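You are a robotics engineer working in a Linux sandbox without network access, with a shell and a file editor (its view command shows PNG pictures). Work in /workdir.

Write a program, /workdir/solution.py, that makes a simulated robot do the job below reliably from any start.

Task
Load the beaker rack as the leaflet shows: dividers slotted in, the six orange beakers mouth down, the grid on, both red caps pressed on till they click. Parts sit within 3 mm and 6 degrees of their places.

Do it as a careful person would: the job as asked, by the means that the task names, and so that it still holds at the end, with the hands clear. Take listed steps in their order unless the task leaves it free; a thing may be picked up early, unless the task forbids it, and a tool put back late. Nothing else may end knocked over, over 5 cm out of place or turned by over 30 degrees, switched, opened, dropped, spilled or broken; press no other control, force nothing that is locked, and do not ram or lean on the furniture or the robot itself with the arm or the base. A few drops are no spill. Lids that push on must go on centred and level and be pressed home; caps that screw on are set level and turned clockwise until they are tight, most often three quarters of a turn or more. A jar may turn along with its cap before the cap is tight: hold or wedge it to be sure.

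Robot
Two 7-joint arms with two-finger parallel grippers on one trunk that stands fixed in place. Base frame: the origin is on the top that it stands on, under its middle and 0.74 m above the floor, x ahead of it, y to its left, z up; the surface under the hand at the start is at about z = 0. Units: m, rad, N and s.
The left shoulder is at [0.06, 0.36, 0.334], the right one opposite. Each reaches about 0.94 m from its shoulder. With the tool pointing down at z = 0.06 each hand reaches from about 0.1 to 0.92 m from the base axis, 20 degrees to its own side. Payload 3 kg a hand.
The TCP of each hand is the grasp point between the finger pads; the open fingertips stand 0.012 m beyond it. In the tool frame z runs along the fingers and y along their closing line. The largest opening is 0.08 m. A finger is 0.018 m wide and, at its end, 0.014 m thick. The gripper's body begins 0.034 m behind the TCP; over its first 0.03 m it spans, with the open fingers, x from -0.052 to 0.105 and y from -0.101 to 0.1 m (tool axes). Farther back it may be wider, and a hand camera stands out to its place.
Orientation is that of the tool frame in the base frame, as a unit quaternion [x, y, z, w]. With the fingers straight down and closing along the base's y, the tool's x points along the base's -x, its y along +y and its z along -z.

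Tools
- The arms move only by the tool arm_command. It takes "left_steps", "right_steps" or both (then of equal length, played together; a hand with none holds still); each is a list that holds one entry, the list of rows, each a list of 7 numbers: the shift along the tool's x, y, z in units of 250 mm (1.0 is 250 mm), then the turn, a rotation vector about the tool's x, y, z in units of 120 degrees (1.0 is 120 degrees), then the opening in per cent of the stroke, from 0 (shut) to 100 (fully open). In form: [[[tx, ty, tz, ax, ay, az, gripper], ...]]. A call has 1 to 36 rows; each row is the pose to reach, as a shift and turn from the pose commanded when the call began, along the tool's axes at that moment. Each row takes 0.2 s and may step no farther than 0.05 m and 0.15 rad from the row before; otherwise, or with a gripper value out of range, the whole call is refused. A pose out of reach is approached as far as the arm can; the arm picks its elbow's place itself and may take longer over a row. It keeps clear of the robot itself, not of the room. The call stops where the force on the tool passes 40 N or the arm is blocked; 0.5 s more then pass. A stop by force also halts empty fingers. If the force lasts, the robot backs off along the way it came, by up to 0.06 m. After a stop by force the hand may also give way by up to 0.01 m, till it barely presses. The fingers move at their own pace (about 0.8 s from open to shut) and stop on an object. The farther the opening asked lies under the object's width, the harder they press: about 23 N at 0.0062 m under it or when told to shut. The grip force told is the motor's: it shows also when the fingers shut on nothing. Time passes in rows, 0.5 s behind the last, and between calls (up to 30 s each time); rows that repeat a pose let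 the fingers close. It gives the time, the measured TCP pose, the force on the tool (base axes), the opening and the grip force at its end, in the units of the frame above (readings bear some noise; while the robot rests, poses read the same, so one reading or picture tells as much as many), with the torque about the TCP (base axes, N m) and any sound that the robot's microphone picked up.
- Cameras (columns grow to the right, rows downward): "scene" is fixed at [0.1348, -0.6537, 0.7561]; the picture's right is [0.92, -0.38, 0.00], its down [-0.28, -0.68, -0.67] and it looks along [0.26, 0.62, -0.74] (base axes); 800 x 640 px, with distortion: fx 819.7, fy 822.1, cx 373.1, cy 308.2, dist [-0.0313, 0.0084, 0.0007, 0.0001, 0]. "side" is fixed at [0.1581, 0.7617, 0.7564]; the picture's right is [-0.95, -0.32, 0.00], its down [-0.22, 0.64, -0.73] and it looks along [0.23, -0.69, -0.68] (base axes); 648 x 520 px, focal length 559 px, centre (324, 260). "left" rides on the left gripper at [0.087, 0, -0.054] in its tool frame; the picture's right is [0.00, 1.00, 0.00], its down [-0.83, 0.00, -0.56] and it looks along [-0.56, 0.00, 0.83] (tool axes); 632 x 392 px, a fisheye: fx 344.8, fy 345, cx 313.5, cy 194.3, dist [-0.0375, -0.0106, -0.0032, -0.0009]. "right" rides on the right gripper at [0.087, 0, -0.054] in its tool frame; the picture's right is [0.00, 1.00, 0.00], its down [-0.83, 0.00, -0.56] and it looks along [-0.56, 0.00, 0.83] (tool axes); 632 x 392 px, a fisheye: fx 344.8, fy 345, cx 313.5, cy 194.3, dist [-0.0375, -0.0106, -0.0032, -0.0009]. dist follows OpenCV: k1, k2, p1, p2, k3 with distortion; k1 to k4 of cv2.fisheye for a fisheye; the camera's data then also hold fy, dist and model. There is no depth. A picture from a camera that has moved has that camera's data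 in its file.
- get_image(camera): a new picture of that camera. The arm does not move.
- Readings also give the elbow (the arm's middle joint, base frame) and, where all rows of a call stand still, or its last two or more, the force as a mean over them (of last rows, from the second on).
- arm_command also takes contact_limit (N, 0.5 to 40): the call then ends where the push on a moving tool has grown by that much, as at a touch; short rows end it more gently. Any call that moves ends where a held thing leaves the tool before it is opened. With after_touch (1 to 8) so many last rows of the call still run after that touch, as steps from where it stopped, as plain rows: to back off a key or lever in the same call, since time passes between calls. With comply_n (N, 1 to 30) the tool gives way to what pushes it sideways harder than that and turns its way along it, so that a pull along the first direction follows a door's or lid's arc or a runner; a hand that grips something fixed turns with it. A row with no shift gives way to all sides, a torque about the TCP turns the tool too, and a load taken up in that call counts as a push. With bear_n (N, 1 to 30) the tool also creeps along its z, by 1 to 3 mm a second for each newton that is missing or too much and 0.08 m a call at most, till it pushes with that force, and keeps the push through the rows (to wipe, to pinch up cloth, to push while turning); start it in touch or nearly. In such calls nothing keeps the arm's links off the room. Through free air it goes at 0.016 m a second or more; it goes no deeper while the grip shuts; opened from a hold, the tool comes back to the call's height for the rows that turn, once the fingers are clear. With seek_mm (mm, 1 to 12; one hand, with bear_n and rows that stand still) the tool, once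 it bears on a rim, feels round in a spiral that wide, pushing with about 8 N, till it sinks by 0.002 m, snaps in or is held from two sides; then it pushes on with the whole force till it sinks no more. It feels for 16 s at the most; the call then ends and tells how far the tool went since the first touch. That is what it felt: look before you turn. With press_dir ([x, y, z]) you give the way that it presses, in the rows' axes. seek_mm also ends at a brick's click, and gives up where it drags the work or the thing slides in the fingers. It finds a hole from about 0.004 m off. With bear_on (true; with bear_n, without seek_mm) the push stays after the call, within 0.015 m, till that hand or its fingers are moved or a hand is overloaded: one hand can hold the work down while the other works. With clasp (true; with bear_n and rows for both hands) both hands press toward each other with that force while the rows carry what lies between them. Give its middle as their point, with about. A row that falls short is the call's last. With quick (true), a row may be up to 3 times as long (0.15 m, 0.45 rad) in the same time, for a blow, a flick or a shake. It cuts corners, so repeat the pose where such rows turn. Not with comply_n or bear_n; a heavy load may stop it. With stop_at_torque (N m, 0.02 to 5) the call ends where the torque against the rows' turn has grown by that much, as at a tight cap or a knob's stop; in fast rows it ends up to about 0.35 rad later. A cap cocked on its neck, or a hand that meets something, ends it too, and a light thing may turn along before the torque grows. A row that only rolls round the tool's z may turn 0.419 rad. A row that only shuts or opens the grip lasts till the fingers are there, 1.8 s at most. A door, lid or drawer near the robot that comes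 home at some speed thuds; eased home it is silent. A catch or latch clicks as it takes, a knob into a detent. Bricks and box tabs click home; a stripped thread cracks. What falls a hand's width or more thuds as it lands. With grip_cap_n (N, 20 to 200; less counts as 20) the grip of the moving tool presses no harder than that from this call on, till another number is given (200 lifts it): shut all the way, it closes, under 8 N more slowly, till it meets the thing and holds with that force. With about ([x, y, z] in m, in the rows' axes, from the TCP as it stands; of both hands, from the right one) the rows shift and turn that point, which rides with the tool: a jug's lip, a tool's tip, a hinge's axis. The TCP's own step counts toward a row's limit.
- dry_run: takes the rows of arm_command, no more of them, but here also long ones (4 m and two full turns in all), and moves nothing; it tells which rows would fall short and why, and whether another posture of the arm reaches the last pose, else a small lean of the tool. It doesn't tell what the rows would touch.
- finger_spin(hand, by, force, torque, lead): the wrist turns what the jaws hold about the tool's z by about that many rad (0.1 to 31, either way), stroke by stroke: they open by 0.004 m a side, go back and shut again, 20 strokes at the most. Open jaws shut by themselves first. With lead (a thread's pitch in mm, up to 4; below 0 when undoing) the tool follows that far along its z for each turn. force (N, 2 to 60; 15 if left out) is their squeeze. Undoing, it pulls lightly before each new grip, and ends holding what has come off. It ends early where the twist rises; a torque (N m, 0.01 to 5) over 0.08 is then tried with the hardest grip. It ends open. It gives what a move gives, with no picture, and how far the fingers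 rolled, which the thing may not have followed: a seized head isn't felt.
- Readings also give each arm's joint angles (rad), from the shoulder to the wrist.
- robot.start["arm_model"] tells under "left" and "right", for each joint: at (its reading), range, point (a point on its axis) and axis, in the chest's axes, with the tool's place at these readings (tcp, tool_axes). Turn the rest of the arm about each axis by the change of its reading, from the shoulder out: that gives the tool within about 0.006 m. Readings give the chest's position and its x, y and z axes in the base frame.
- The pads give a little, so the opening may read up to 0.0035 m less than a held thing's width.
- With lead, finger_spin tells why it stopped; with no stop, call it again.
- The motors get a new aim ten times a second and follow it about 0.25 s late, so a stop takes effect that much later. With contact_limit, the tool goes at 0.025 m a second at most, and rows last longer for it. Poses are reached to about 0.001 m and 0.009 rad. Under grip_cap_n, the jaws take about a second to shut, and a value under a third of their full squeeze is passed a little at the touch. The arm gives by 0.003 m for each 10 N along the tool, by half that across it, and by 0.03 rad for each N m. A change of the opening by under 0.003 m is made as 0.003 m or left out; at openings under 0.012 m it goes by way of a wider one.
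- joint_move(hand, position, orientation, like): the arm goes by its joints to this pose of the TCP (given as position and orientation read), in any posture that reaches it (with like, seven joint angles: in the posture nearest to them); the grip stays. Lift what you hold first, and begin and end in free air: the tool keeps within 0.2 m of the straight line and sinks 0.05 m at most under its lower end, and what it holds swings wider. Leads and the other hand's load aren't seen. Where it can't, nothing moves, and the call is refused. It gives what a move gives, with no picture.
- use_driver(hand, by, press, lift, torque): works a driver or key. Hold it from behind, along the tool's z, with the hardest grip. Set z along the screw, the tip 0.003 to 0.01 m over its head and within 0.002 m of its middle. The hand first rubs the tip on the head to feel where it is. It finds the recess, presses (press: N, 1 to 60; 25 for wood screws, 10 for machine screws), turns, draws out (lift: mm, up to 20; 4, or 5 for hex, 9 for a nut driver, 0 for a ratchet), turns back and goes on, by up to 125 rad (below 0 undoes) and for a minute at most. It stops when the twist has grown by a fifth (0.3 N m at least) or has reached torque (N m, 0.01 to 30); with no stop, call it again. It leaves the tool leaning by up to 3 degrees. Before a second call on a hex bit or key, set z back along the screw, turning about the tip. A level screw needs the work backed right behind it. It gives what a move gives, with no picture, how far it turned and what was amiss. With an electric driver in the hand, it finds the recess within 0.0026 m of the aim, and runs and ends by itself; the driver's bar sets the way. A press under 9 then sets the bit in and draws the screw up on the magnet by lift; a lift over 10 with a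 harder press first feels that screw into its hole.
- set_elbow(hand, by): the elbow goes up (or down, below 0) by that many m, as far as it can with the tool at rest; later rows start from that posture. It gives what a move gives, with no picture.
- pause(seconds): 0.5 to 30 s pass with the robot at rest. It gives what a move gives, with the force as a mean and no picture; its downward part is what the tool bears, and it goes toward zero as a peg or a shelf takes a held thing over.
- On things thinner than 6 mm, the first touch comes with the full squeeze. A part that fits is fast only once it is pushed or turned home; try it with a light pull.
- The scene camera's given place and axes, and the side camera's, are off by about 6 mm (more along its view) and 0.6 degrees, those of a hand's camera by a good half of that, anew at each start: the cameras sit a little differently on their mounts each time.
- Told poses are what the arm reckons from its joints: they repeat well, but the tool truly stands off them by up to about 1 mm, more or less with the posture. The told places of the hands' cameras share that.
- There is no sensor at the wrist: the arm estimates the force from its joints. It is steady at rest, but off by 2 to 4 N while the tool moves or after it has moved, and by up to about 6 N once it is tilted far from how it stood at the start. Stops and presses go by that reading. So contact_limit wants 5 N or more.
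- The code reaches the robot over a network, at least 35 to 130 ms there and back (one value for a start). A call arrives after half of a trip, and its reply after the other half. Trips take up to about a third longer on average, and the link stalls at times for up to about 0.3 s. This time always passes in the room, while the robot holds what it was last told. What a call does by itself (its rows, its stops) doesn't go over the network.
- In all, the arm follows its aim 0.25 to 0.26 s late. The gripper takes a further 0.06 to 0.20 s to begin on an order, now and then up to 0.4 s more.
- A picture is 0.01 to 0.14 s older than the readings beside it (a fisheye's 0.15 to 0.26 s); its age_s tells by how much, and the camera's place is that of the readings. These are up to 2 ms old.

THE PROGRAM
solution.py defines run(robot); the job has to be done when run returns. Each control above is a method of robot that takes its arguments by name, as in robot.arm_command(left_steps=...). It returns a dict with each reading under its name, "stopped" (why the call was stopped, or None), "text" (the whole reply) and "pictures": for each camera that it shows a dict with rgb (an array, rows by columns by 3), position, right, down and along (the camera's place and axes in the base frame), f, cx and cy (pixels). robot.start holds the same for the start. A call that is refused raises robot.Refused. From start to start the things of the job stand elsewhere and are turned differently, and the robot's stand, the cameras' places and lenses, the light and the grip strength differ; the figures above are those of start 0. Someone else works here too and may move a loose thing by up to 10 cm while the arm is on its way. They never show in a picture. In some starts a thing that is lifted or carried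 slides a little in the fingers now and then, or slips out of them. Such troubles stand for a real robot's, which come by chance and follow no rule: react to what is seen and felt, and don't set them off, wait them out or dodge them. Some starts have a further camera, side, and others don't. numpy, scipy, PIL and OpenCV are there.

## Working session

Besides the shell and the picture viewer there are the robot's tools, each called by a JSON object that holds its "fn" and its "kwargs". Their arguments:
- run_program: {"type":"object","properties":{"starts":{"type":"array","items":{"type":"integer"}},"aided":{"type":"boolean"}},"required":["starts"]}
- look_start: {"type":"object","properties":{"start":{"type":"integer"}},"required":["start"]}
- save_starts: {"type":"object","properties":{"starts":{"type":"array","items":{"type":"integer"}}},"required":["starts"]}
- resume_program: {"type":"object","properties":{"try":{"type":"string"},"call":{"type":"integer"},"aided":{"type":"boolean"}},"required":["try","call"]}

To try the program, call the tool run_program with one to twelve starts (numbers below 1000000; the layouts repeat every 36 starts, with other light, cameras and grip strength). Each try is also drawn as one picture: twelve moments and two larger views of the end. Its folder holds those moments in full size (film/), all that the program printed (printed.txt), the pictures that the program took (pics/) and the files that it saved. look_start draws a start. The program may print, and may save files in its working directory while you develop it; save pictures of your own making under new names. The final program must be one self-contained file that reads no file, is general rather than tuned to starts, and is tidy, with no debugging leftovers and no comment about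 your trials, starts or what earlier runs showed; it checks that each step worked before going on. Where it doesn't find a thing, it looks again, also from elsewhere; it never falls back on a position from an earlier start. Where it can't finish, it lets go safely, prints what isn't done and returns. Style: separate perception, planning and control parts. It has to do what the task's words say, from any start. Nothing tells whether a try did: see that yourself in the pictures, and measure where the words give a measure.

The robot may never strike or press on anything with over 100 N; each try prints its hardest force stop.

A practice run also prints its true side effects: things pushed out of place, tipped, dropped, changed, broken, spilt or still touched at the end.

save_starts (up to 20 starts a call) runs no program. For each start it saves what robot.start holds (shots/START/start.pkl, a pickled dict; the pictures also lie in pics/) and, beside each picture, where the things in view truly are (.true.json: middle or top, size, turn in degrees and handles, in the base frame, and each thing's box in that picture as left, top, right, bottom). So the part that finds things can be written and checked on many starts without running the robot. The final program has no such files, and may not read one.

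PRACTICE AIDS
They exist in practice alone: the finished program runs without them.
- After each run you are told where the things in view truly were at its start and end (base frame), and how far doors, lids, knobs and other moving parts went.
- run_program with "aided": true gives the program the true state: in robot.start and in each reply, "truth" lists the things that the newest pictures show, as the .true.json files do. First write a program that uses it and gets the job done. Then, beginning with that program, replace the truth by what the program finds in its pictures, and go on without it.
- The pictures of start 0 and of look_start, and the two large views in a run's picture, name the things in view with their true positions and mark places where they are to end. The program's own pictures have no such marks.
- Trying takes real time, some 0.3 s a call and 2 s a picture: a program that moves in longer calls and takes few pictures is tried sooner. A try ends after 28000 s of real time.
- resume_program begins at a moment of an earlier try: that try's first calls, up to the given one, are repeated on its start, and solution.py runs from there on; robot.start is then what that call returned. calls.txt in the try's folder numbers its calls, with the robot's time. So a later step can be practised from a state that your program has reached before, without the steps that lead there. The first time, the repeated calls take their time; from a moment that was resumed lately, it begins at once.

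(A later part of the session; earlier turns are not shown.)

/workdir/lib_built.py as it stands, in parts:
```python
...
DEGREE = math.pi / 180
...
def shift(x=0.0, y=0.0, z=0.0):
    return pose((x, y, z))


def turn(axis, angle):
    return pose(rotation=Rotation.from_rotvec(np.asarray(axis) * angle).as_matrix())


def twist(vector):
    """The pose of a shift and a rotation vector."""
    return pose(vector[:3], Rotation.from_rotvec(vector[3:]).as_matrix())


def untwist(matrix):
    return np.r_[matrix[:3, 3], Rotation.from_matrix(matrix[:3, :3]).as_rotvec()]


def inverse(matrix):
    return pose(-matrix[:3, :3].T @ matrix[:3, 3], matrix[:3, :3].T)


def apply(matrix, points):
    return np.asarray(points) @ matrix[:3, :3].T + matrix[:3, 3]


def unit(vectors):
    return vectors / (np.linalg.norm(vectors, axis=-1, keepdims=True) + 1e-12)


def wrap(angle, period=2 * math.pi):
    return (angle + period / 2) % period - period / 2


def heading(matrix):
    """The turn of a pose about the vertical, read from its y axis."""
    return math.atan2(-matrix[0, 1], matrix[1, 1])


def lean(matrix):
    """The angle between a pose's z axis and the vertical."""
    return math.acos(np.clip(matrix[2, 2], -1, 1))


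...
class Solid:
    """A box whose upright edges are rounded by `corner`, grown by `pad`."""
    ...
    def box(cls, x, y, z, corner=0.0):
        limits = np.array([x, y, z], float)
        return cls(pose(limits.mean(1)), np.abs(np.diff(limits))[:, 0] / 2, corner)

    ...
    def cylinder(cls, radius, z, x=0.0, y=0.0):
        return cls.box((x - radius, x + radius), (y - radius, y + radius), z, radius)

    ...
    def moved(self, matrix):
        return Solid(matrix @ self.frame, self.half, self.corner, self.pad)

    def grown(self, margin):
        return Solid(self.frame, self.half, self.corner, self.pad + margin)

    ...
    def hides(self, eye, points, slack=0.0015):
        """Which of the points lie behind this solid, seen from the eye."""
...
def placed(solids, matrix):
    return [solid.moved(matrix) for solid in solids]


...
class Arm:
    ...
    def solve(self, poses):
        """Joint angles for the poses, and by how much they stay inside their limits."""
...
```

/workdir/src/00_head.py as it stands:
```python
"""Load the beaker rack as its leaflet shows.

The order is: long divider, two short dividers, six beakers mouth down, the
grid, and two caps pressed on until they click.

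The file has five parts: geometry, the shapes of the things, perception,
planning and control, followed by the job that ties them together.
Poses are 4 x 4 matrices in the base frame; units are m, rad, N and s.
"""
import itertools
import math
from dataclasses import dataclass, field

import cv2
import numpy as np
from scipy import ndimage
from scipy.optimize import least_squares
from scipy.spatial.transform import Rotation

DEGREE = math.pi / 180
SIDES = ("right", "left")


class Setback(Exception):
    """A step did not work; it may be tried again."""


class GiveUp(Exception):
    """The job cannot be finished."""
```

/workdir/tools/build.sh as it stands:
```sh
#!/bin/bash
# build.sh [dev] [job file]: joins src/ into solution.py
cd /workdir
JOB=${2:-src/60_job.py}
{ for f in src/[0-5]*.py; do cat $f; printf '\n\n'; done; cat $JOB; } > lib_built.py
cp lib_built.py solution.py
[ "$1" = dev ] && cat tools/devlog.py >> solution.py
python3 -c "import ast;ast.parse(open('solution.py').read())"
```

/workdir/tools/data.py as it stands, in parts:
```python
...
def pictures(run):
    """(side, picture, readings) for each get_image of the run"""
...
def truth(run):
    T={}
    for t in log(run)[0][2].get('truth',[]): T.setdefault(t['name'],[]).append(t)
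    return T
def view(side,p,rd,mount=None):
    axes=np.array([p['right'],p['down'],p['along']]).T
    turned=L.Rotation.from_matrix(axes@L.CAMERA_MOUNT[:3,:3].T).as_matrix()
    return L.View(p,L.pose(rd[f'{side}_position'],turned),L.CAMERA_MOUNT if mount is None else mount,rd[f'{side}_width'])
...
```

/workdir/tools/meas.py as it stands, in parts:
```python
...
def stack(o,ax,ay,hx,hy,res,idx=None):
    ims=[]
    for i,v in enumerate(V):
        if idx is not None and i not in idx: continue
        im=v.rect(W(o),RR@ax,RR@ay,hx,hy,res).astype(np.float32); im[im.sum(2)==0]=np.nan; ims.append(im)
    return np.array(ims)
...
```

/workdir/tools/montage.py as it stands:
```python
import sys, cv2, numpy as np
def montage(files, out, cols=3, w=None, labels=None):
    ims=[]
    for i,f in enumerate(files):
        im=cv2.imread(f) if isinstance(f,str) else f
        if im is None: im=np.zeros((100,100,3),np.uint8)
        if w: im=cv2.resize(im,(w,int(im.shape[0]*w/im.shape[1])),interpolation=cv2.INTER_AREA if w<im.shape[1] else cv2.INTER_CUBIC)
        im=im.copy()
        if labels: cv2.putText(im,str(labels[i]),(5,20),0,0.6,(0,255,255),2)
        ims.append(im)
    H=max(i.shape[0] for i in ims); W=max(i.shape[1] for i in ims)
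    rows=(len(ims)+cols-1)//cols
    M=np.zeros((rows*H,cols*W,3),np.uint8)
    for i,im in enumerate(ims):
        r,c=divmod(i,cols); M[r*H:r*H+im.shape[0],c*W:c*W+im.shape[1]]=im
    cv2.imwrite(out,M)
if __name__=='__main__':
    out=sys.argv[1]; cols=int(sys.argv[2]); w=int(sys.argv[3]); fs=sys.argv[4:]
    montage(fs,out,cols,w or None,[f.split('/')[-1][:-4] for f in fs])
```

View /workdir/tmp/a.png

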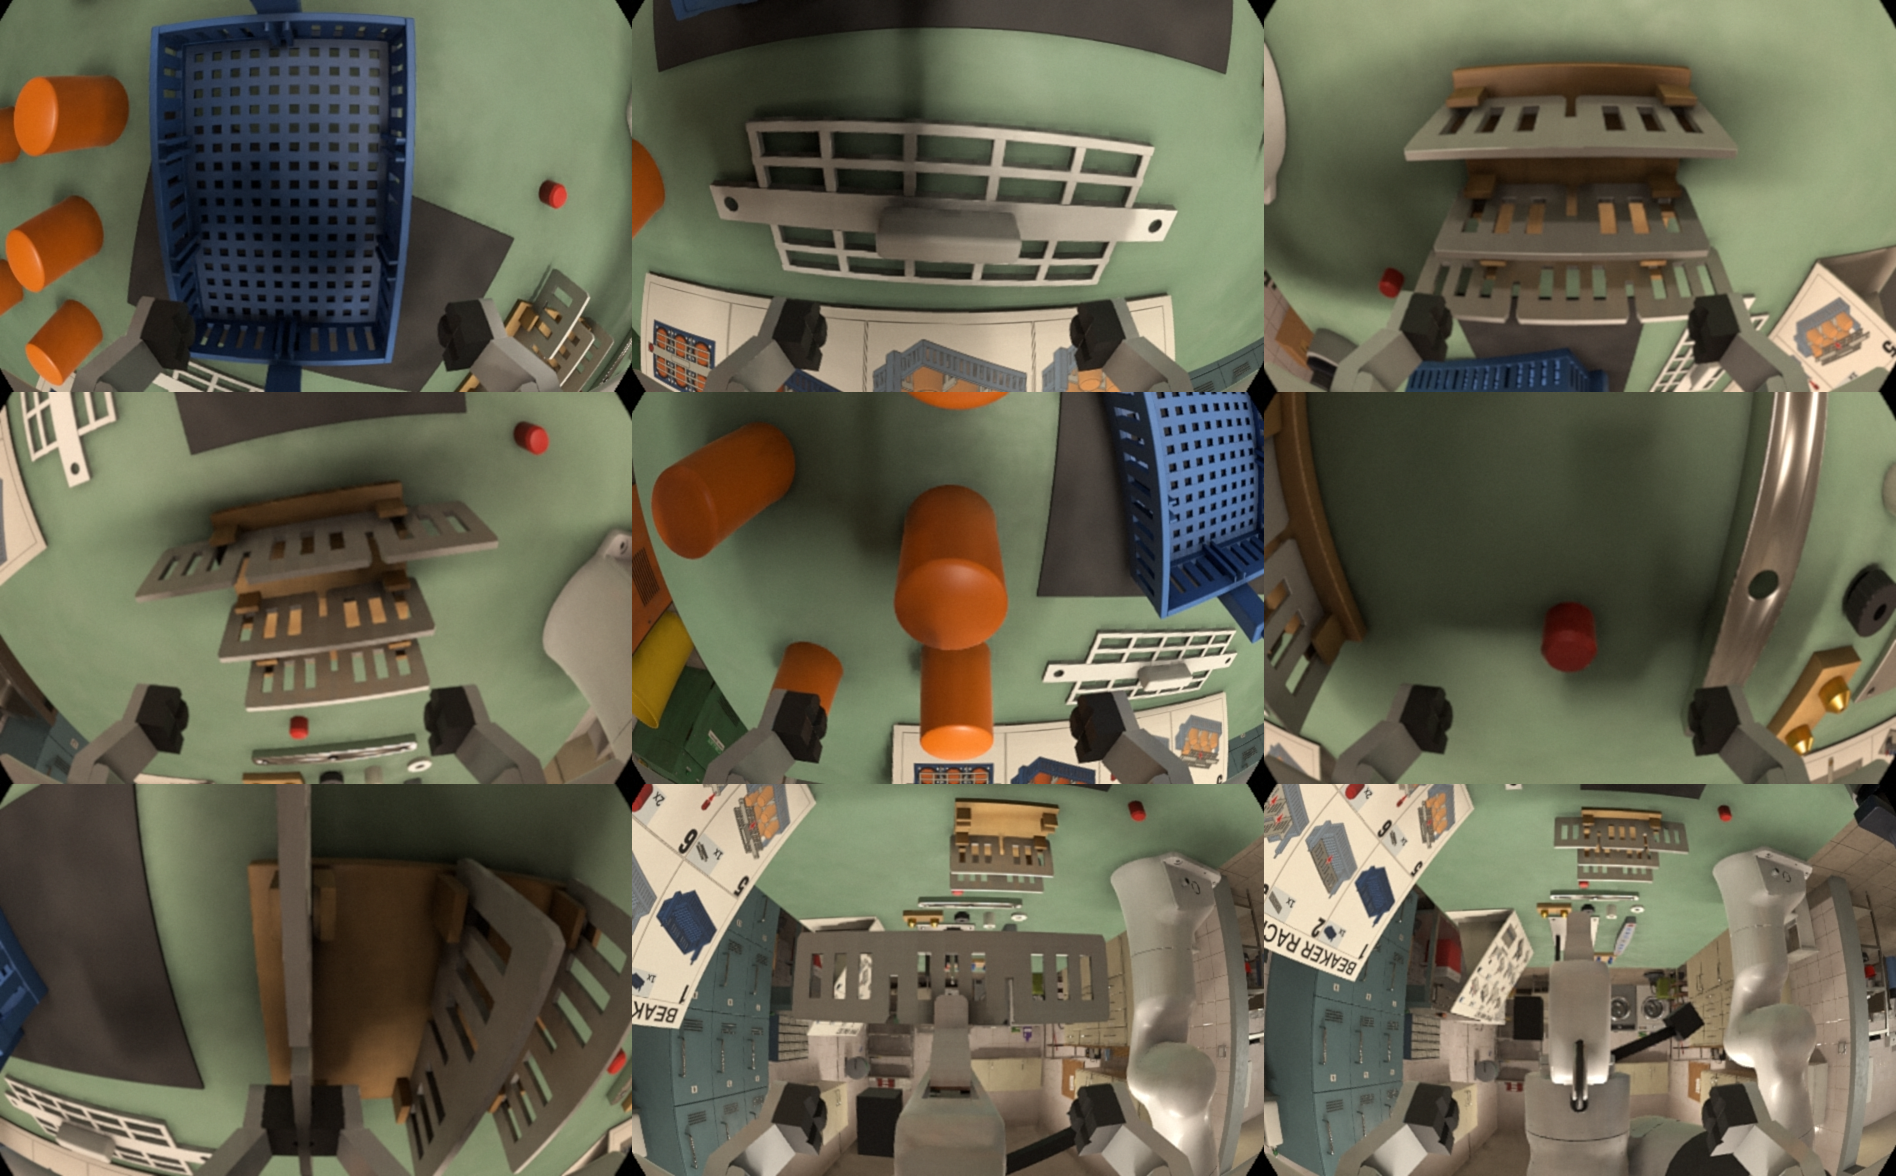

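```bash
cd /workdir && cat > src/20_shapes.py <<'E'
# =============================================================================
# Shapes: the hand, and the parts with their origin in the middle of their foot
# =============================================================================

STROKE = 0.08
CAMERA_MOUNT = pose((0.0867, 0, -0.0535),
                    Rotation.from_matrix([[0, -0.8268, -0.5625], [1, 0, 0], [0, -0.5625, 0.8268]]).as_matrix())
BODY_SOLIDS = [
    Solid.box((-0.023, 0.023), (-0.102, 0.102), (-0.06, -0.034)),
    Solid.box((-0.032, 0.032), (-0.104, 0.104), (-0.115, -0.06)),
    Solid.box((-0.053, -0.023), (-0.02, 0.02), (-0.085, -0.043)),
    Solid.box((0.023, 0.075), (-0.008, 0.008), (-0.1, -0.066)),
    Solid.box((0.07, 0.111), (-0.018, 0.018), (-0.084, -0.046)),
]
BODY_SKIN = np.vstack([solid.skin(spacing) for solid, spacing
                       in zip(BODY_SOLIDS, (0.009, 0.03, 0.012, 0.02, 0.012))])


def finger_solids(opening):
    segments = ((0, 0.014, 0.009, (-0.008, 0.012)),
                (0.007, 0.020, 0.0105, (-0.022, -0.008)),
                (0.012, 0.027, 0.0115, (-0.036, -0.022)))
    return [Solid.box((-half, half), (sign * (opening / 2 + near), sign * (opening / 2 + far)), z)
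            for sign in (1, -1) for near, far, half, z in segments]


def hand_solids(opening):
    return BODY_SOLIDS + finger_solids(opening)


def hand_skin(opening):
    return np.vstack([BODY_SKIN] + [solid.skin(0.008) for solid in finger_solids(opening)])


def fixed_solids(shoulders):
    """The robot's own post and arm bases."""
    solids = [Solid.cylinder(0.06, (0, 0.13), -0.01), Solid.cylinder(0.03, (0, 1.2), -0.05)]
    for x, y, z in shoulders:
        solids += [Solid.cylinder(0.065, (0, z), x, y), Solid.cylinder(0.08, (0, 0.14), x, y),
                   Solid.box((x - 0.16, x + 0.02), (y - 0.1, y + 0.1), (0, 0.09))]
    return solids


def rectangle(half_x, half_y, x=0.0, y=0.0):
    return np.array([[1, -1], [1, 1], [-1, 1], [-1, -1]]) * (half_x, half_y) + (x, y)


def circle(radius, x=0.0, corners=40):
    angles = np.arange(corners) * 2 * math.pi / corners
    return radius * np.c_[np.cos(angles), np.sin(angles)] + (x, 0)


def loft(layers, spacing, foot=True):
    """Samples on the edges of a body through (polygon, height) layers; a hole runs clockwise.

    Each sample holds a point and the normals of the two faces that meet there.
    """
    rings = np.array([np.c_[polygon, np.full(len(polygon), z)] for polygon, z in layers])
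    onward = np.roll(rings, -1, 1)
    walls = unit(np.cross((onward - rings)[:-1], np.diff(rings, axis=0)))
    flat = np.broadcast_to(Z, rings[:1].shape)
    faces = np.concatenate([-flat, walls, flat])
    before = np.roll(walls, 1, 1)
    level = np.stack([rings, onward, faces[1:], faces[:-1]], 2)[0 if foot else 1:]
    upright = np.stack([rings[:-1], rings[1:], before, walls], 2)
    upright = upright[np.cross(before, walls)[..., 2] > 0] if foot else upright[:0, 0]
    samples = []
    for first, last, *normals in np.concatenate([level.reshape(-1, 4, 3), upright]):
        count = max(1, round(np.linalg.norm(last - first) / spacing))
        samples += [(first + (last - first) * (k + 0.5) / count, *normals) for k in range(count)]
    return np.array(samples)


def prism(polygon, z, spacing, foot=True):
    return loft([(polygon, z[0]), (polygon, z[1])], spacing, foot)


def lathe(profile, spacing, x=0.0):
    return loft([(circle(radius, x), z) for radius, z in profile], spacing)


def moved_edges(edges, matrix):
    edges = edges @ matrix[:3, :3].T
    edges[:, 0] += matrix[:3, 3]
    return edges


@dataclass(eq=False)
class Shape:
    """What a kind of thing looks like and what room it takes."""

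    name: str
    solids: list
    edges: np.ndarray
    colour: str
    contrast: tuple = None      # weights of red, green and blue that make it brighter than its ground
    creased: bool = True        # whether the edges of its top show against its own sides
    symmetry: float = math.pi   # the turn about its z axis that leaves it as it is; 0 if any does
    lattice: float = 0.0015     # how deep one can look into its solids


RACK_RIM = 0.05
RACK_FLOOR = 0.0048
PIN_X = 0.113
POST_TOP = 0.088
PIN_TOP = 0.108
CROSS_X = 0.034
CELL_X, CELL_Y = 0.068, 0.034
DIVIDER_HEIGHT = 0.056
DIVIDER_THICKNESS = 0.004
BEAKER_HEIGHT = 0.08
GRID_PLATE = 0.005
GRID_HEIGHT = 0.028
CAP_HEIGHT = 0.02


def rack_shape():
    outer, inner = (0.105, 0.0708), (0.1003, 0.0662)
    edges = [prism(rectangle(*outer), (0, RACK_RIM), 0.004),
             prism(rectangle(*inner)[::-1], (0, RACK_RIM), 0.004, foot=False)]
    for column, row in itertools.product(np.arange(-7.5, 8), np.arange(-4.5, 5)):
        hole = rectangle(0.003, 0.003, 0.012135 * column, 0.0126 * row)
        edges.append(prism(hole[::-1], (0, RACK_FLOOR), 0.01, foot=False))
    solids = [Solid.box((-outer[0], outer[0]), (-outer[1], outer[1]), (0, RACK_FLOOR))]
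    for sign in (1, -1):
        edges += [prism(rectangle(0.008, 0.011, sign * PIN_X), (0, POST_TOP), 0.004)]
        solids += [Solid.box((sign * inner[0], sign * outer[0]), (-outer[1], outer[1]), (0, RACK_RIM)),
                   Solid.box((-outer[0], outer[0]), (sign * inner[1], sign * outer[1]), (0, RACK_RIM)),
                   Solid.box((sign * 0.105, sign * 0.121), (-0.011, 0.011), (0, POST_TOP)),
                   Solid.cylinder(0.004, (POST_TOP, PIN_TOP), sign * PIN_X)]
    return Shape("rack", solids, np.vstack(edges), "blue", (-0.5, 0, 1))


def divider_shape(name, half, windows, top_notches=(), foot_notches=()):
    height, thick = DIVIDER_HEIGHT, DIVIDER_THICKNESS / 2
    outline = [(-half, 0.004), (0.002 - half, 0)]
    for x in foot_notches:
        outline += [(x - 0.0025, 0), (x - 0.0025, height / 2), (x + 0.0025, height / 2), (x + 0.0025, 0)]
    outline += [(half - 0.002, 0), (half, 0.004), (half, height)]
    for x in top_notches:
        outline += [(x + 0.0025, height), (x + 0.0025, height / 2), (x - 0.0025, height / 2), (x - 0.0025, height)]
    outline += [(-half, height)]
    edges = [prism(np.array(outline), (-thick, thick), 0.004)]
    edges += [prism(rectangle(0.0035, 0.014, x, height / 2)[::-1], (-thick, thick), 0.007)
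              for x in sorted({sign * x for x in windows for sign in (1, -1)})]
    solids = [Solid.box((-half, half), (-thick, thick), (0, height))]
    return Shape(name, solids, moved_edges(np.vstack(edges), turn(X, math.pi / 2)), "pale", lattice=0.008)


def grid_shape():
    bar, spine, plate = 0.00225, 0.011, (0, GRID_PLATE)
    columns, rows = np.linspace(-0.0888, 0.0888, 6), (0.026, 0.0432)
    quarter = [(0.125, spine), (columns[-1] + bar, spine), (columns[-1] + bar, rows[1] + bar)]
    half = np.vstack([quarter, np.array(quarter)[::-1] * (-1, 1)])
    edges = [prism(np.vstack([half, -half]), plate, 0.004, foot=False)]
    solids = [Solid.box((-0.125, 0.125), (-spine, spine), plate),
              Solid.box((-0.03, 0.03), (-0.006, 0.006), (0, GRID_HEIGHT))]
    solids += [Solid.box((x - bar, x + bar), (-rows[1], rows[1]), plate) for x in columns]
    for sign in (1, -1):
        edges.append(prism(circle(0.0045, sign * PIN_X, 16)[::-1], plate, 0.004, foot=False))
        solids += [Solid.box((-0.091, 0.091), (sign * y - bar, sign * y + bar), plate) for y in rows]
        for near, far in ((spine, rows[0] - bar), (rows[0] + bar, rows[1] - bar)):
            for left, right in zip(columns + bar, columns[1:] - bar):
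                cell = rectangle((right - left) / 2, (far - near) / 2, (left + right) / 2, sign * (near + far) / 2)
                edges.append(prism(cell[::-1], plate, 0.006, foot=False))
    return Shape("grid", solids, np.vstack(edges), "pale", (0.5, 0, 0.5))


def leaflet_shape():
    half, depth, height = 0.21, 0.186, 0.265
    slope = math.atan2(height, depth)
    length = math.hypot(height, depth)
    front = turn(Y, -slope)
    board = Solid.box((0, length), (-half, half), (-0.02, 0)).moved(front)
    inside = Solid.box((0.02, depth + 0.007), (-half, half), (0, 0.02))
    back = Solid.box((depth - 0.01, depth + 0.007), (-half, half), (0, height))
    edges = prism(rectangle(length / 2, half, length / 2), (-0.001, 0), 0.01, foot=False)
    return Shape("leaflet", [board, inside, back], moved_edges(edges, front), "pale", (1, -0.5, 0.5),
                 symmetry=2 * math.pi, lattice=0.01)


RACK = rack_shape()
GRID = grid_shape()
LEAFLET = leaflet_shape()
LONG_DIVIDER = divider_shape("long divider", 0.0995, (0, 0.016, 0.051, 0.067, 0.083),
                             top_notches=(CROSS_X, -CROSS_X))
SHORT_DIVIDER = divider_shape("short divider", 0.0655, (0.018, 0.034, 0.05), foot_notches=(0,))
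BEAKER = Shape("beaker", [Solid.cylinder(0.028, (0, 0.03)), Solid.cylinder(0.0262, (0.03, 0.055)),
                          Solid.cylinder(0.025, (0.055, BEAKER_HEIGHT))],
               lathe([(0.028, 0), (0.0239, 0.078), (0.022, BEAKER_HEIGHT)], 0.004),
               "orange", (1, -0.5, -0.5), creased=False, symmetry=0, lattice=1)
CAP = Shape("cap", [Solid.cylinder(0.01, (0, CAP_HEIGHT))],
            lathe([(0.01, 0), (0.01, 0.018), (0.008, CAP_HEIGHT)], 0.002),
            "red", (1, -1.5, 0), creased=False, symmetry=0, lattice=1)


@dataclass(eq=False)
class Thing:
    """A shape at a pose; `support` is the share of its edges that a picture showed there."""

    shape: Shape
    pose: np.ndarray
    support: float = 0.0

    @property
    def solids(self):
        return placed(self.shape.solids, self.pose)

    @property
    def position(self):
        return self.pose[:3, 3]
E
cat > src/30_perception.py <<'E'
# =============================================================================
# Perception
# =============================================================================

TABLE_TINT = np.array([0.85, 1, 0.85])
TABLE = ((0.02, 0.8), (-0.66, 0.8))
FAINT_EDGE = 3.0


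class Camera:
    """A hand's fisheye camera: its lens, its colour cast and its place on the hand."""

    def __init__(self, picture):
        self.mount = CAMERA_MOUNT
        self.focal = np.array([picture["f"], picture["fy"]])
        self.centre = np.array([picture["cx"], picture["cy"]])
        self.distortion = np.r_[picture["dist"][::-1], 1]
        self.gains = None
        rows, columns = np.indices(picture["rgb"].shape[:2])
        flat = (np.dstack([columns, rows]) - self.centre) / self.focal
        angles = np.linspace(0, 1.3, 200)
        angle = np.interp(np.linalg.norm(flat, axis=2), angles * np.polyval(self.distortion, angles ** 2), angles)
        self.rays = np.dstack([unit(flat) * np.sin(angle)[..., None], np.cos(angle)])

    def project(self, points):
        radius = np.hypot(points[..., 0], points[..., 1]) + 1e-12
        angle = np.minimum(np.arctan2(radius, points[..., 2]), 1.4)
        scale = angle * np.polyval(self.distortion, angle ** 2) / radius
        return points[..., :2] * scale[..., None] * self.focal + self.centre

    def balance(self, rgb):
        """The picture without its colour cast, which the first sight of the table tells."""
        rgb = rgb.astype(np.float32)
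        if self.gains is None:
            hue, saturation, _ = cv2.split(cv2.cvtColor(rgb, cv2.COLOR_RGB2HSV))
            table = np.median(rgb[(hue > 62) & (hue < 170) & (saturation > 0.08)], axis=0)
            self.gains = (TABLE_TINT * table[1] / table).astype(np.float32)
        return rgb * self.gains


class View:
    """A picture from a hand's camera, with the tool's pose at that moment."""

    def __init__(self, camera, rgb, tool, opening):
        self.camera, self.tool = camera, tool
        self.rgb = camera.balance(rgb)
        self.hand = placed([solid.grown(0.003) for solid in BODY_SOLIDS[:1]]
                           + [solid.grown(0.0015) for solid in finger_solids(opening)], tool)

    @property
    def pose(self):
        return self.tool @ self.camera.mount

    @property
    def eye(self):
        return self.pose[:3, 3]

    def project(self, points):
        return self.camera.project(apply(inverse(self.pose), points))

    @cached_property
    def gradient(self):
        smooth = cv2.GaussianBlur(self.rgb, (0, 0), 0.7)
        return [cv2.Sobel(smooth, -1, *order, ksize=3) / 8 for order in ((1, 0), (0, 1))]

    @cached_property
    def colours(self):
        smooth = cv2.GaussianBlur(self.rgb, (0, 0), 0.8)
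        hue, saturation, value = cv2.split(cv2.cvtColor(smooth, cv2.COLOR_RGB2HSV))
        red, green, blue = cv2.split(smooth + 4)
        table = (green > 1.07 * red) & (green > 1.07 * blue)
        light = np.median(value[table]) if table.any() else 100
        masks = {"table": table,
                 "blue": (blue > 1.25 * red) & (blue > 1.1 * green),
                 "orange": (hue > 13) & (hue < 40) & (saturation > 0.45),
                 "red": ((hue < 13) | (hue > 340)) & (saturation > 0.42) & (value > 25),
                 "pale": ~table & (saturation < 0.22) & (value > 0.62 * light)}
        return {name: mask.astype(np.float32) for name, mask in masks.items()}

    def shows(self, points, blockers=()):
        """Which points are in the picture and in front of the hand and the blockers."""
        pixels = self.project(points)
        size = np.array(self.rgb.shape[1::-1])
        shown = ((pixels > 3) & (pixels < size - 4)).all(1)
        shown &= np.linalg.norm((pixels - self.camera.centre) / self.camera.focal, axis=1) < 0.95
        for solid in [*self.hand, *blockers]:
            shown[shown] = ~solid.hides(self.eye, points[shown])
        return shown

    def clear(self, blockers):
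        """The pixels that show none of the hand and the blockers."""
        rays = self.camera.rays[2::4, 2::4]
        points = apply(self.pose, rays.reshape(-1, 3))
        coarse = self.shows(points, blockers).reshape(rays.shape[:2]).astype(np.float32)
        return cv2.resize(cv2.erode(coarse, np.ones((3, 3))), self.rgb.shape[1::-1])


def sample(image, pixels):
    """An image read between its pixels; the pixels come as rows by columns by 2."""
    return cv2.remap(image, pixels.astype(np.float32), None, cv2.INTER_LINEAR)


class Outline:
    """The edges of a thing that one view should show, and how they shift with its pose."""

    def __init__(self, thing, view, frame, blockers):
        shape, self.view = thing.shape, view
        points, first, second = shape.edges.transpose(1, 0, 2)
        sight = unit(apply(inverse(thing.pose), view.eye) - points)
        front, rear = (first * sight).sum(1) > 0, (second * sight).sum(1) > 0
        crease = front & rear & shape.creased & (np.maximum(first[:, 2], second[:, 2]) > 0.9)
        sense = np.where(np.where(crease, first[:, 2] > 0.9, front), 1, -1)
        kept = (front != rear) | crease
        along = (unit(np.cross(first, second)) * sense[:, None])[kept] @ thing.pose[:3, :3].T
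        points = apply(thing.pose, points[kept])
        shown = view.shows(points, blockers)
        for solid in thing.solids:
            shown[shown] = ~solid.hides(view.eye, points[shown], shape.lattice)
        points, along = points[shown], along[shown]

        self.pixels = view.project(points)
        slopes = np.stack([view.project(points + 1e-5 * axis) - self.pixels for axis in np.eye(3)], 2) / 1e-5
        tangents = unit((slopes @ along[:, :, None])[:, :, 0])
        self.normals = np.c_[-tangents[:, 1], tangents[:, 0]]
        axes = frame[:3, :3].T
        motions = [np.broadcast_to(axis, points.shape) for axis in axes]
        motions += [np.cross(axis, points - frame[:3, 3]) for axis in axes]
        self.flow = slopes @ np.stack(motions, 2)
        self.rows = (self.normals[:, None] @ self.flow)[:, 0]
        self.signed = shape.contrast is not None
        weights = np.float32(shape.contrast) if self.signed else None
        self.gradient = [image @ weights if self.signed else image for image in view.gradient]

    def strength(self, offsets):
        """How strong the edges are when shifted by the offsets (tries by samples by 2)."""
        across, down = (sample(image, self.pixels + offsets) for image in self.gradient)
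        if self.signed:
            return -(across * self.normals[:, 0] + down * self.normals[:, 1])
        return np.linalg.norm(across * self.normals[:, :1] + down * self.normals[:, 1:], axis=2)

    def score(self, steps):
        """How well the edges fit after each of the steps of the pose."""
        total = []
        for chunk in np.array_split(steps, len(steps) // 2000 + 1):
            strength = self.strength(np.einsum("nij,kj->kni", self.flow, chunk))
            total.append((strength / (np.abs(strength) + 2 * FAINT_EDGE)).sum(1))
        return np.concatenate(total)

    def match(self, window):
        """For each sample the distance to the best edge nearby, and that edge's weight."""
        offsets = np.arange(-window - 0.5, window + 0.6, 0.5)
        profile = self.strength(offsets[:, None, None] * self.normals)
        low, middle, high = profile[:-2], profile[1:-1], profile[2:]
        peaks = np.where((middle > low) & (middle >= high), middle, 0)
        best = (peaks / (1 + (offsets[1:-1, None] / window) ** 2)).argmax(0), np.arange(profile.shape[1])
        bend = np.minimum((low + high - 2 * middle)[best], -1e-6)
        distance = offsets[1:-1][best[0]] + np.clip(0.25 * (low - high)[best] / bend, -0.5, 0.5)
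        strength = np.maximum(peaks[best], 0)
        return distance, strength ** 2 / (strength ** 2 + FAINT_EDGE ** 2)


@dataclass(eq=False)
class Sighting(Thing):
    """A fitted thing, with the number of edge samples in view and the fit's information matrix."""

    count: int = 0
    information: np.ndarray = None


def fit(guess, views, spread, search=(), blockers=(), frame=None):
    """Move a guessed thing until its edges lie on those of the pictures.

    `spread` says how far the guess may be off in each of the six freedoms of the
    frame (the thing's own by default); those in `search` are first swept through.
    """
    frame = guess.pose if frame is None else frame
    spread = np.asarray(spread, float)
    offset = np.zeros(6)

    def current():
        return Thing(guess.shape, frame @ twist(offset) @ inverse(frame) @ guess.pose)

    def outlines():
        found = [Outline(current(), view, frame, blockers) for view in views]
        return [outline for outline in found if len(outline.pixels) > 5]

    for window in ([0] if search else []) + [3, 2, 1.5, 1.5]:
        seen = outlines()
        if not seen:
            return Sighting(guess.shape, guess.pose)
        rows = np.vstack([outline.rows for outline in seen])
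        if not window:
            steps = sweep(rows, spread, search)
            scores = sum(outline.score(steps) for outline in seen)
            offset = steps[np.argmax(scores * (1 - 0.01 * ((steps / spread) ** 2).sum(1)))]
            continue
        distance, weight = np.hstack([outline.match(window) for outline in seen])
        step = np.zeros(6)
        for scale in (window, 1, 0.6, 0.6):
            weighted = rows.T * weight / (1 + ((distance - rows @ step) / scale) ** 2)
            information = weighted @ rows + np.diag(spread ** -2.0)
            step = np.linalg.solve(information, weighted @ distance - offset / spread ** 2)
        offset = offset + step
    support = np.mean((np.abs(distance - rows @ step) < 1.2) & (weight > 0.3))
    return Sighting(guess.shape, current().pose, support, len(rows), information)


def sweep(rows, spread, search):
    """Steps of a pose that cover the spread of the searched freedoms, about a pixel apart."""
    search = list(search)
    counts = np.percentile(np.abs(rows[:, search]), 80, axis=0) * spread[search] / 1.3 + 0.5
    counts /= max(1, np.prod(2 * counts + 1) * len(rows) / 1.5e7) ** (1 / len(search))
    axes = [np.linspace(-1, 1, 2 * math.ceil(count) + 1) for count in counts]
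    steps = np.zeros((np.prod([len(axis) for axis in axes]), 6))
    steps[:, search] = np.stack(np.meshgrid(*axes), -1).reshape(-1, len(search))
    return steps * spread


class Plan:
    """Views laid flat on level planes over a part of the table."""

    def __init__(self, views, blockers=(), region=TABLE, cell=0.003):
        self.views, self.cell = views, cell
        axes = [np.arange(*limits, cell) for limits in region]
        self.points = np.dstack(np.meshgrid(*axes, [0.0], indexing="ij"))
        self.clear = [view.clear(blockers) for view in views]

    def layers(self, colour, z):
        """For each view, where that plane has the colour, and where it is seen at all."""
        for view, clear in zip(self.views, self.clear):
            pixels = view.project(self.points + z * Z)
            yield sample(view.colours[colour] * clear, pixels), sample(clear, pixels)

    def share(self, colour, z):
        coloured, seen = np.sum(list(self.layers(colour, z)), axis=0)
        return coloured / np.maximum(seen, 1), np.minimum(seen, 1)

    def candidates(self, shape, rests, levels, least, most=12):
        """Places where the shape's sections have its colour and their borders have not.

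        `rests` are the poses to try at the origin; the best places come first.
        """
        shares = [self.share(shape.colour, z) for z in levels]
        skin = apply(rests[0], np.vstack([solid.skin(0.02) for solid in shape.solids]))
        radius = math.ceil((np.linalg.norm(skin[:, :2], axis=1).max() + 0.015) / self.cell)
        span = np.arange(-radius, radius + 1) * self.cell
        local = np.dstack(np.meshgrid(span, span, [0.0], indexing="ij"))
        scores = []
        for rest in rests:
            sums = np.zeros((4, *self.points.shape[:2]), np.float32)
            for z, (share, seen) in zip(levels, shares):
                distance = np.min([s.distance(local + z * Z) for s in placed(shape.solids, rest)], axis=0)
                for k, part in enumerate((distance < 0.0005, (distance > 0.004) & (distance < 0.012))):
                    kernel = np.float32(part / max(part.sum(), 1) / len(levels))
                    sums[2 * k] += cv2.filter2D(share, -1, kernel, borderType=cv2.BORDER_CONSTANT)
                    sums[2 * k + 1] += cv2.filter2D(seen, -1, kernel, borderType=cv2.BORDER_CONSTANT)
            scores.append(sums[0] / np.maximum(sums[1], 0.6) - 0.6 * sums[2] / np.maximum(sums[3], 0.3))
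        best, score = np.argmax(scores, axis=0), np.max(scores, axis=0)
        found = []
        while len(found) < most and score.max() > least:
            index = np.unravel_index(score.argmax(), score.shape)
            thing = Thing(shape, pose(self.points[index]) @ rests[best[index]], score[index])
            found.append(thing)
            middle = thing.solids[0]
            score[middle.distance(self.points + middle.frame[2, 3] * Z) < 0.015] = 0
        return found
E
sed -i 's/^from dataclasses import dataclass, field/from dataclasses import dataclass, field\nfrom functools import cached_property/' src/00_head.py
python3 - <<'E'
import re
p='/workdir/tools/data.py'; s=open(p).read()
i=s.index('def view(')
s=s[:i]+'''def view(cam,side,p,rd):
    axes=np.array([p['right'],p['down'],p['along']]).T
    turned=L.Rotation.from_matrix(axes@L.CAMERA_MOUNT[:3,:3].T).as_matrix()
    v=L.View(cam,p['rgb'],L.pose(rd[f'{side}_position'],turned),rd[f'{side}_width']); v.side=side; v.p=p; v.rd=rd
    return v
def views(run):
    cams={}; out=[]
    for side,p,rd in pictures(run):
        if side not in cams: cams[side]=L.Camera(p)
        out.append(view(cams[side],side,p,rd))
    return out
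def draw(view,things,scale=1,blockers=(),crop=None):
    im=np.clip(view.rgb,0,255).astype(np.uint8)[...,::-1]
    im=cv2.resize(im,None,fx=scale,fy=scale,interpolation=cv2.INTER_CUBIC)
    P=[]
    for t in things:
        o=L.Outline(t,view,t.pose,blockers)
        if len(o.pixels)<2: continue
        d,w=o.match(1.5); P.append(o.pixels)
        for p,dd,ww in zip(o.pixels,d,w):
            q=((p+0.5)*scale-0.5).round().astype(int)
            cv2.circle(im,(int(q[0]),int(q[1])),0 if scale<2 else 1,(0,255,255) if abs(dd)<1.2 and ww>0.3 else (255,0,255),-1)
    if crop and P:
        c=(np.vstack(P).max(0)+np.vstack(P).min(0))/2*scale; x=int(np.clip(c[0]-crop[0]/2,0,im.shape[1]-crop[0])); y=int(np.clip(c[1]-crop[1]/2,0,im.shape[0]-crop[1])); im=im[y:y+crop[1],x:x+crop[0]]
    return im
def desc(t): return '%s(%.4f %.4f %.4f yaw %.1f lean %.1f s %.2f)'%(t.shape.name,*t.position,np.degrees(L.heading(t.pose)),np.degrees(L.lean(t.pose)),t.support)
'''
open(p,'w').write(s)
E
tools/build.sh dev tmp/collect.py; cat > tmp/t1.py <<'E'
import sys,time; sys.path.insert(0,'tools')
from data import *
from lib_built import *
from montage import montage
ims=[]
for s in (1,4,27):
    V=views(f'007_start{s}'); S=[v for side in SIDES for v in [w for w in V if w.side==side][:2]]
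    for v in (S[1],S[2]):
        c=v.colours; im=np.zeros((392,632,3))
        for n,col in (('table',(0,120,0)),('blue',(255,0,0)),('orange',(0,140,255)),('red',(0,0,255)),('pale',(230,230,230))): im+=c[n][...,None]*col
        im*=(0.4+0.6*v.clear([]))[...,None]
        ims.append(np.clip(im,0,255).astype(np.uint8))
montage(ims,'tmp/a.png',3)
E
python3 tmp/t1.py
```

```text
(no output)
```

View /workdir/tmp/a.png

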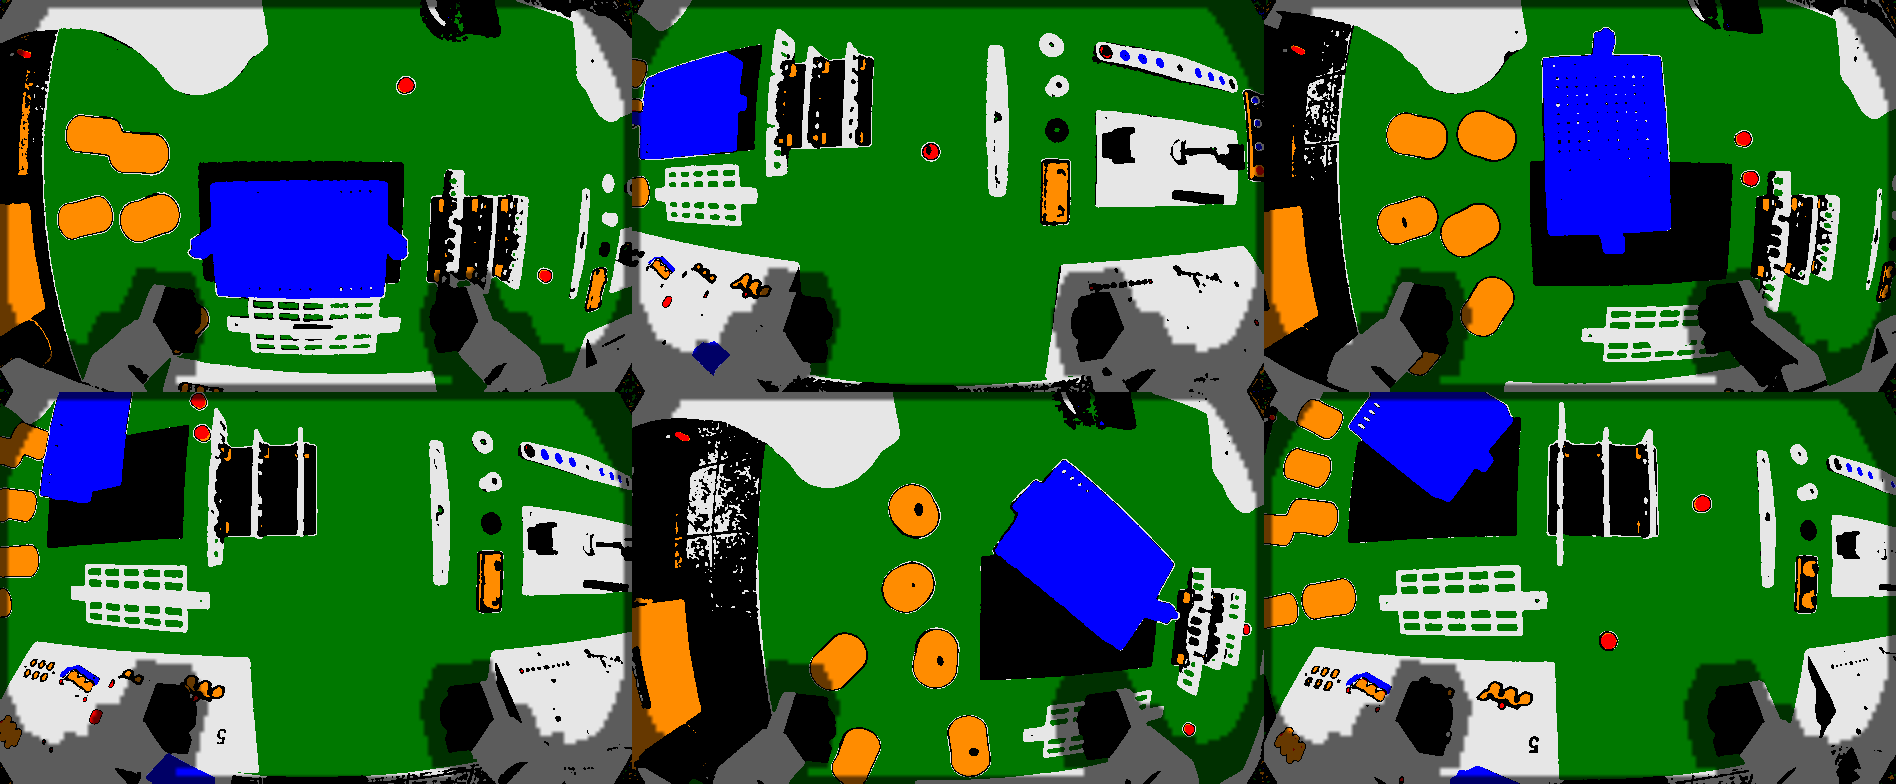

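```bash
cd /workdir && python3 - <<'E'
p='src/30_perception.py'; s=open(p).read()
s=s.replace('''                 "orange": (hue > 13) & (hue < 40) & (saturation > 0.45),
                 "red": ((hue < 13) | (hue > 340)) & (saturation > 0.42) & (value > 25),''','''                 "orange": ndimage.binary_fill_holes((hue > 13) & (hue < 40) & (saturation > 0.45)),
                 "red": ndimage.binary_fill_holes((wrap(hue + 3, 360) ** 2 < 256) & (saturation > 0.35) & (value > 25)),''')
s+='''

def calibrate(camera, sightings):
    """Set the camera's place on its hand so that its (view, sighting) pairs of one thing agree."""
    before = camera.mount
    seen = [inverse(view.pose) @ sighting.pose for view, sighting in sightings]
    wander = np.diag(np.repeat([0.0002, 0.0004], 3) ** 2)
    weights = [np.linalg.cholesky(np.linalg.inv(np.linalg.inv(sighting.information) + wander)).T
               for _, sighting in sightings]

    def misfit(unknowns):
        mount, thing = before @ twist(unknowns[:6]), sightings[0][1].pose @ twist(unknowns[6:])
        errors = [weight @ untwist(inverse(view.tool @ mount @ relative) @ thing)
                  for (view, _), relative, weight in zip(sightings, seen, weights)]
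        return np.concatenate(errors + [untwist(inverse(CAMERA_MOUNT) @ mount) / np.repeat([0.005, 0.015], 3)])

    result = least_squares(misfit, np.zeros(12), loss="soft_l1", f_scale=2, x_scale=0.001)
    camera.mount = before @ twist(result.x[:6])
    return sightings[0][1].pose @ twist(result.x[6:])
'''
open(p,'w').write(s)
E
tools/build.sh dev tmp/collect.py; cat > tmp/t2.py <<'E'
import sys,time; sys.path.insert(0,'tools')
from data import *
from lib_built import *
from montage import montage
np.set_printoptions(precision=2,suppress=True,linewidth=200)
ims=[]; OUT={}
for s in [int(a) for a in sys.argv[1:]]:
    V=views(f'007_start{s}'); S=[v for side in SIDES for v in [w for w in V if w.side==side][:2]]
    t=time.time(); plan=Plan(S,cell=0.005)
    c=plan.candidates(RACK,[turn(Z,a) for a in np.arange(0,180,5)*DEGREE],(0.003,0.048),0.3)
    print(s,[desc(x) for x in c],'%.1fs'%(time.time()-t),[(x['centre'],x['yaw']) for x in truth(f'007_start{s}').get('small blue beaker rack',[])])
    for side in SIDES:
        C=[w for w in V if w.side==side][2:]; g=Thing(RACK,shift(z=0.002)@c[0].pose); t=time.time()
        for rnd,sp,se in ((0,[.014,.014,.006,.03,.03,.07],(0,1,5)),(1,[.004,.004,.004,.03,.03,.02],(0,1,5))):
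            F=[fit(g,[v],sp,se) for v in C]
            g=Thing(RACK,calibrate(C[0].camera,list(zip(C,F))))
            if rnd==0: print('   ',side[0],[round(float(f.support),2) for f in F],end=' ')
        F=[fit(g,[v],[.004,.004,.004,.03,.03,.02]) for v in C]
        E=np.array([untwist(inverse(g.pose)@f.pose) for f in F])*[1e3,1e3,1e3,57.3,57.3,57.3]
        print([round(float(f.support),2) for f in F],'rms',np.sqrt((E**2).mean(0)),desc(g),'%.1fs'%(time.time()-t))
        ims.append(draw(C[1],[F[1]],2,crop=(632,560))); OUT[s,side]=(C[0].camera.mount,g.pose)
montage(ims[:6],'tmp/a.png',3)
if len(sys.argv)>10: pickle.dump(OUT,open('tmp/cal.pkl','wb'))
E
python3 tmp/t2.py 8 9 27
```

```text
8 ['rack(0.2100 -0.0100 0.0000 yaw 165.0 lean 0.0 s 0.62)', 'rack(0.0850 0.0250 0.0000 yaw 165.0 lean 0.0 s 0.35)'] 1.3s [([0.204, -0.011, 0.057], 162.0)]
    r [0.96, 0.9, 0.94, 0.9, 0.94, 0.91] [0.96, 0.9, 0.94, 0.9, 0.94, 0.91] rms [0.14 0.11 0.19 0.11 0.03 0.01] rack(0.2051 -0.0106 0.0020 yaw 162.1 lean 1.3 s 0.00) 3.2s
    l [0.95, 0.92, 0.95, 0.92, 0.91, 0.93] [0.95, 0.92, 0.95, 0.92, 0.91, 0.93] rms [0.18 0.07 0.31 0.07 0.04 0.01] rack(0.2052 -0.0111 0.0019 yaw 162.0 lean 1.3 s 0.00) 3.1s
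9 ['rack(0.2500 0.0000 0.0000 yaw 35.0 lean 0.0 s 0.64)'] 1.3s [([0.25, 0.001, 0.057], 33.0)]
    r [0.96, 0.91, 0.95, 0.91, 0.93, 0.96] [0.96, 0.91, 0.95, 0.91, 0.94, 0.96] rms [0.11 0.08 0.13 0.07 0.06 0.02] rack(0.2507 0.0007 0.0030 yaw 33.0 lean 0.1 s 0.00) 3.0s
    l [0.77, 0.76, 0.76, 0.89, 0.7, 0.72] [0.81, 0.76, 0.75, 0.71, 0.7, 0.72] rms [0.18 0.08 0.18 0.16 0.07 0.04] rack(0.2605 0.0071 0.0030 yaw 33.2 lean 0.1 s 0.00) 3.0s
27 ['rack(0.2250 -0.0150 0.0000 yaw 55.0 lean 0.0 s 0.65)', 'rack(0.1550 -0.1150 0.0000 yaw 55.0 lean 0.0 s 0.31)'] 1.5s [([0.228, -0.017, 0.057], -127.0)]
    r [0.95, 0.93, 0.96, 0.93, 0.96, 0.97] [0.96, 0.93, 0.96, 0.93, 0.95, 0.97] rms [0.15 0.16 0.16 0.08 0.11 0.03] rack(0.2275 -0.0172 0.0025 yaw 52.9 lean 0.1 s 0.00) 3.0s
    l [0.76, 0.95, 0.77, 0.94, 0.92, 0.74] [0.96, 0.95, 0.95, 0.94, 0.92, 0.91] rms [0.08 0.07 0.16 0.07 0.09 0.02] rack(0.2278 -0.0172 0.0030 yaw 53.0 lean 0.0 s 0.00) 3.1s
```

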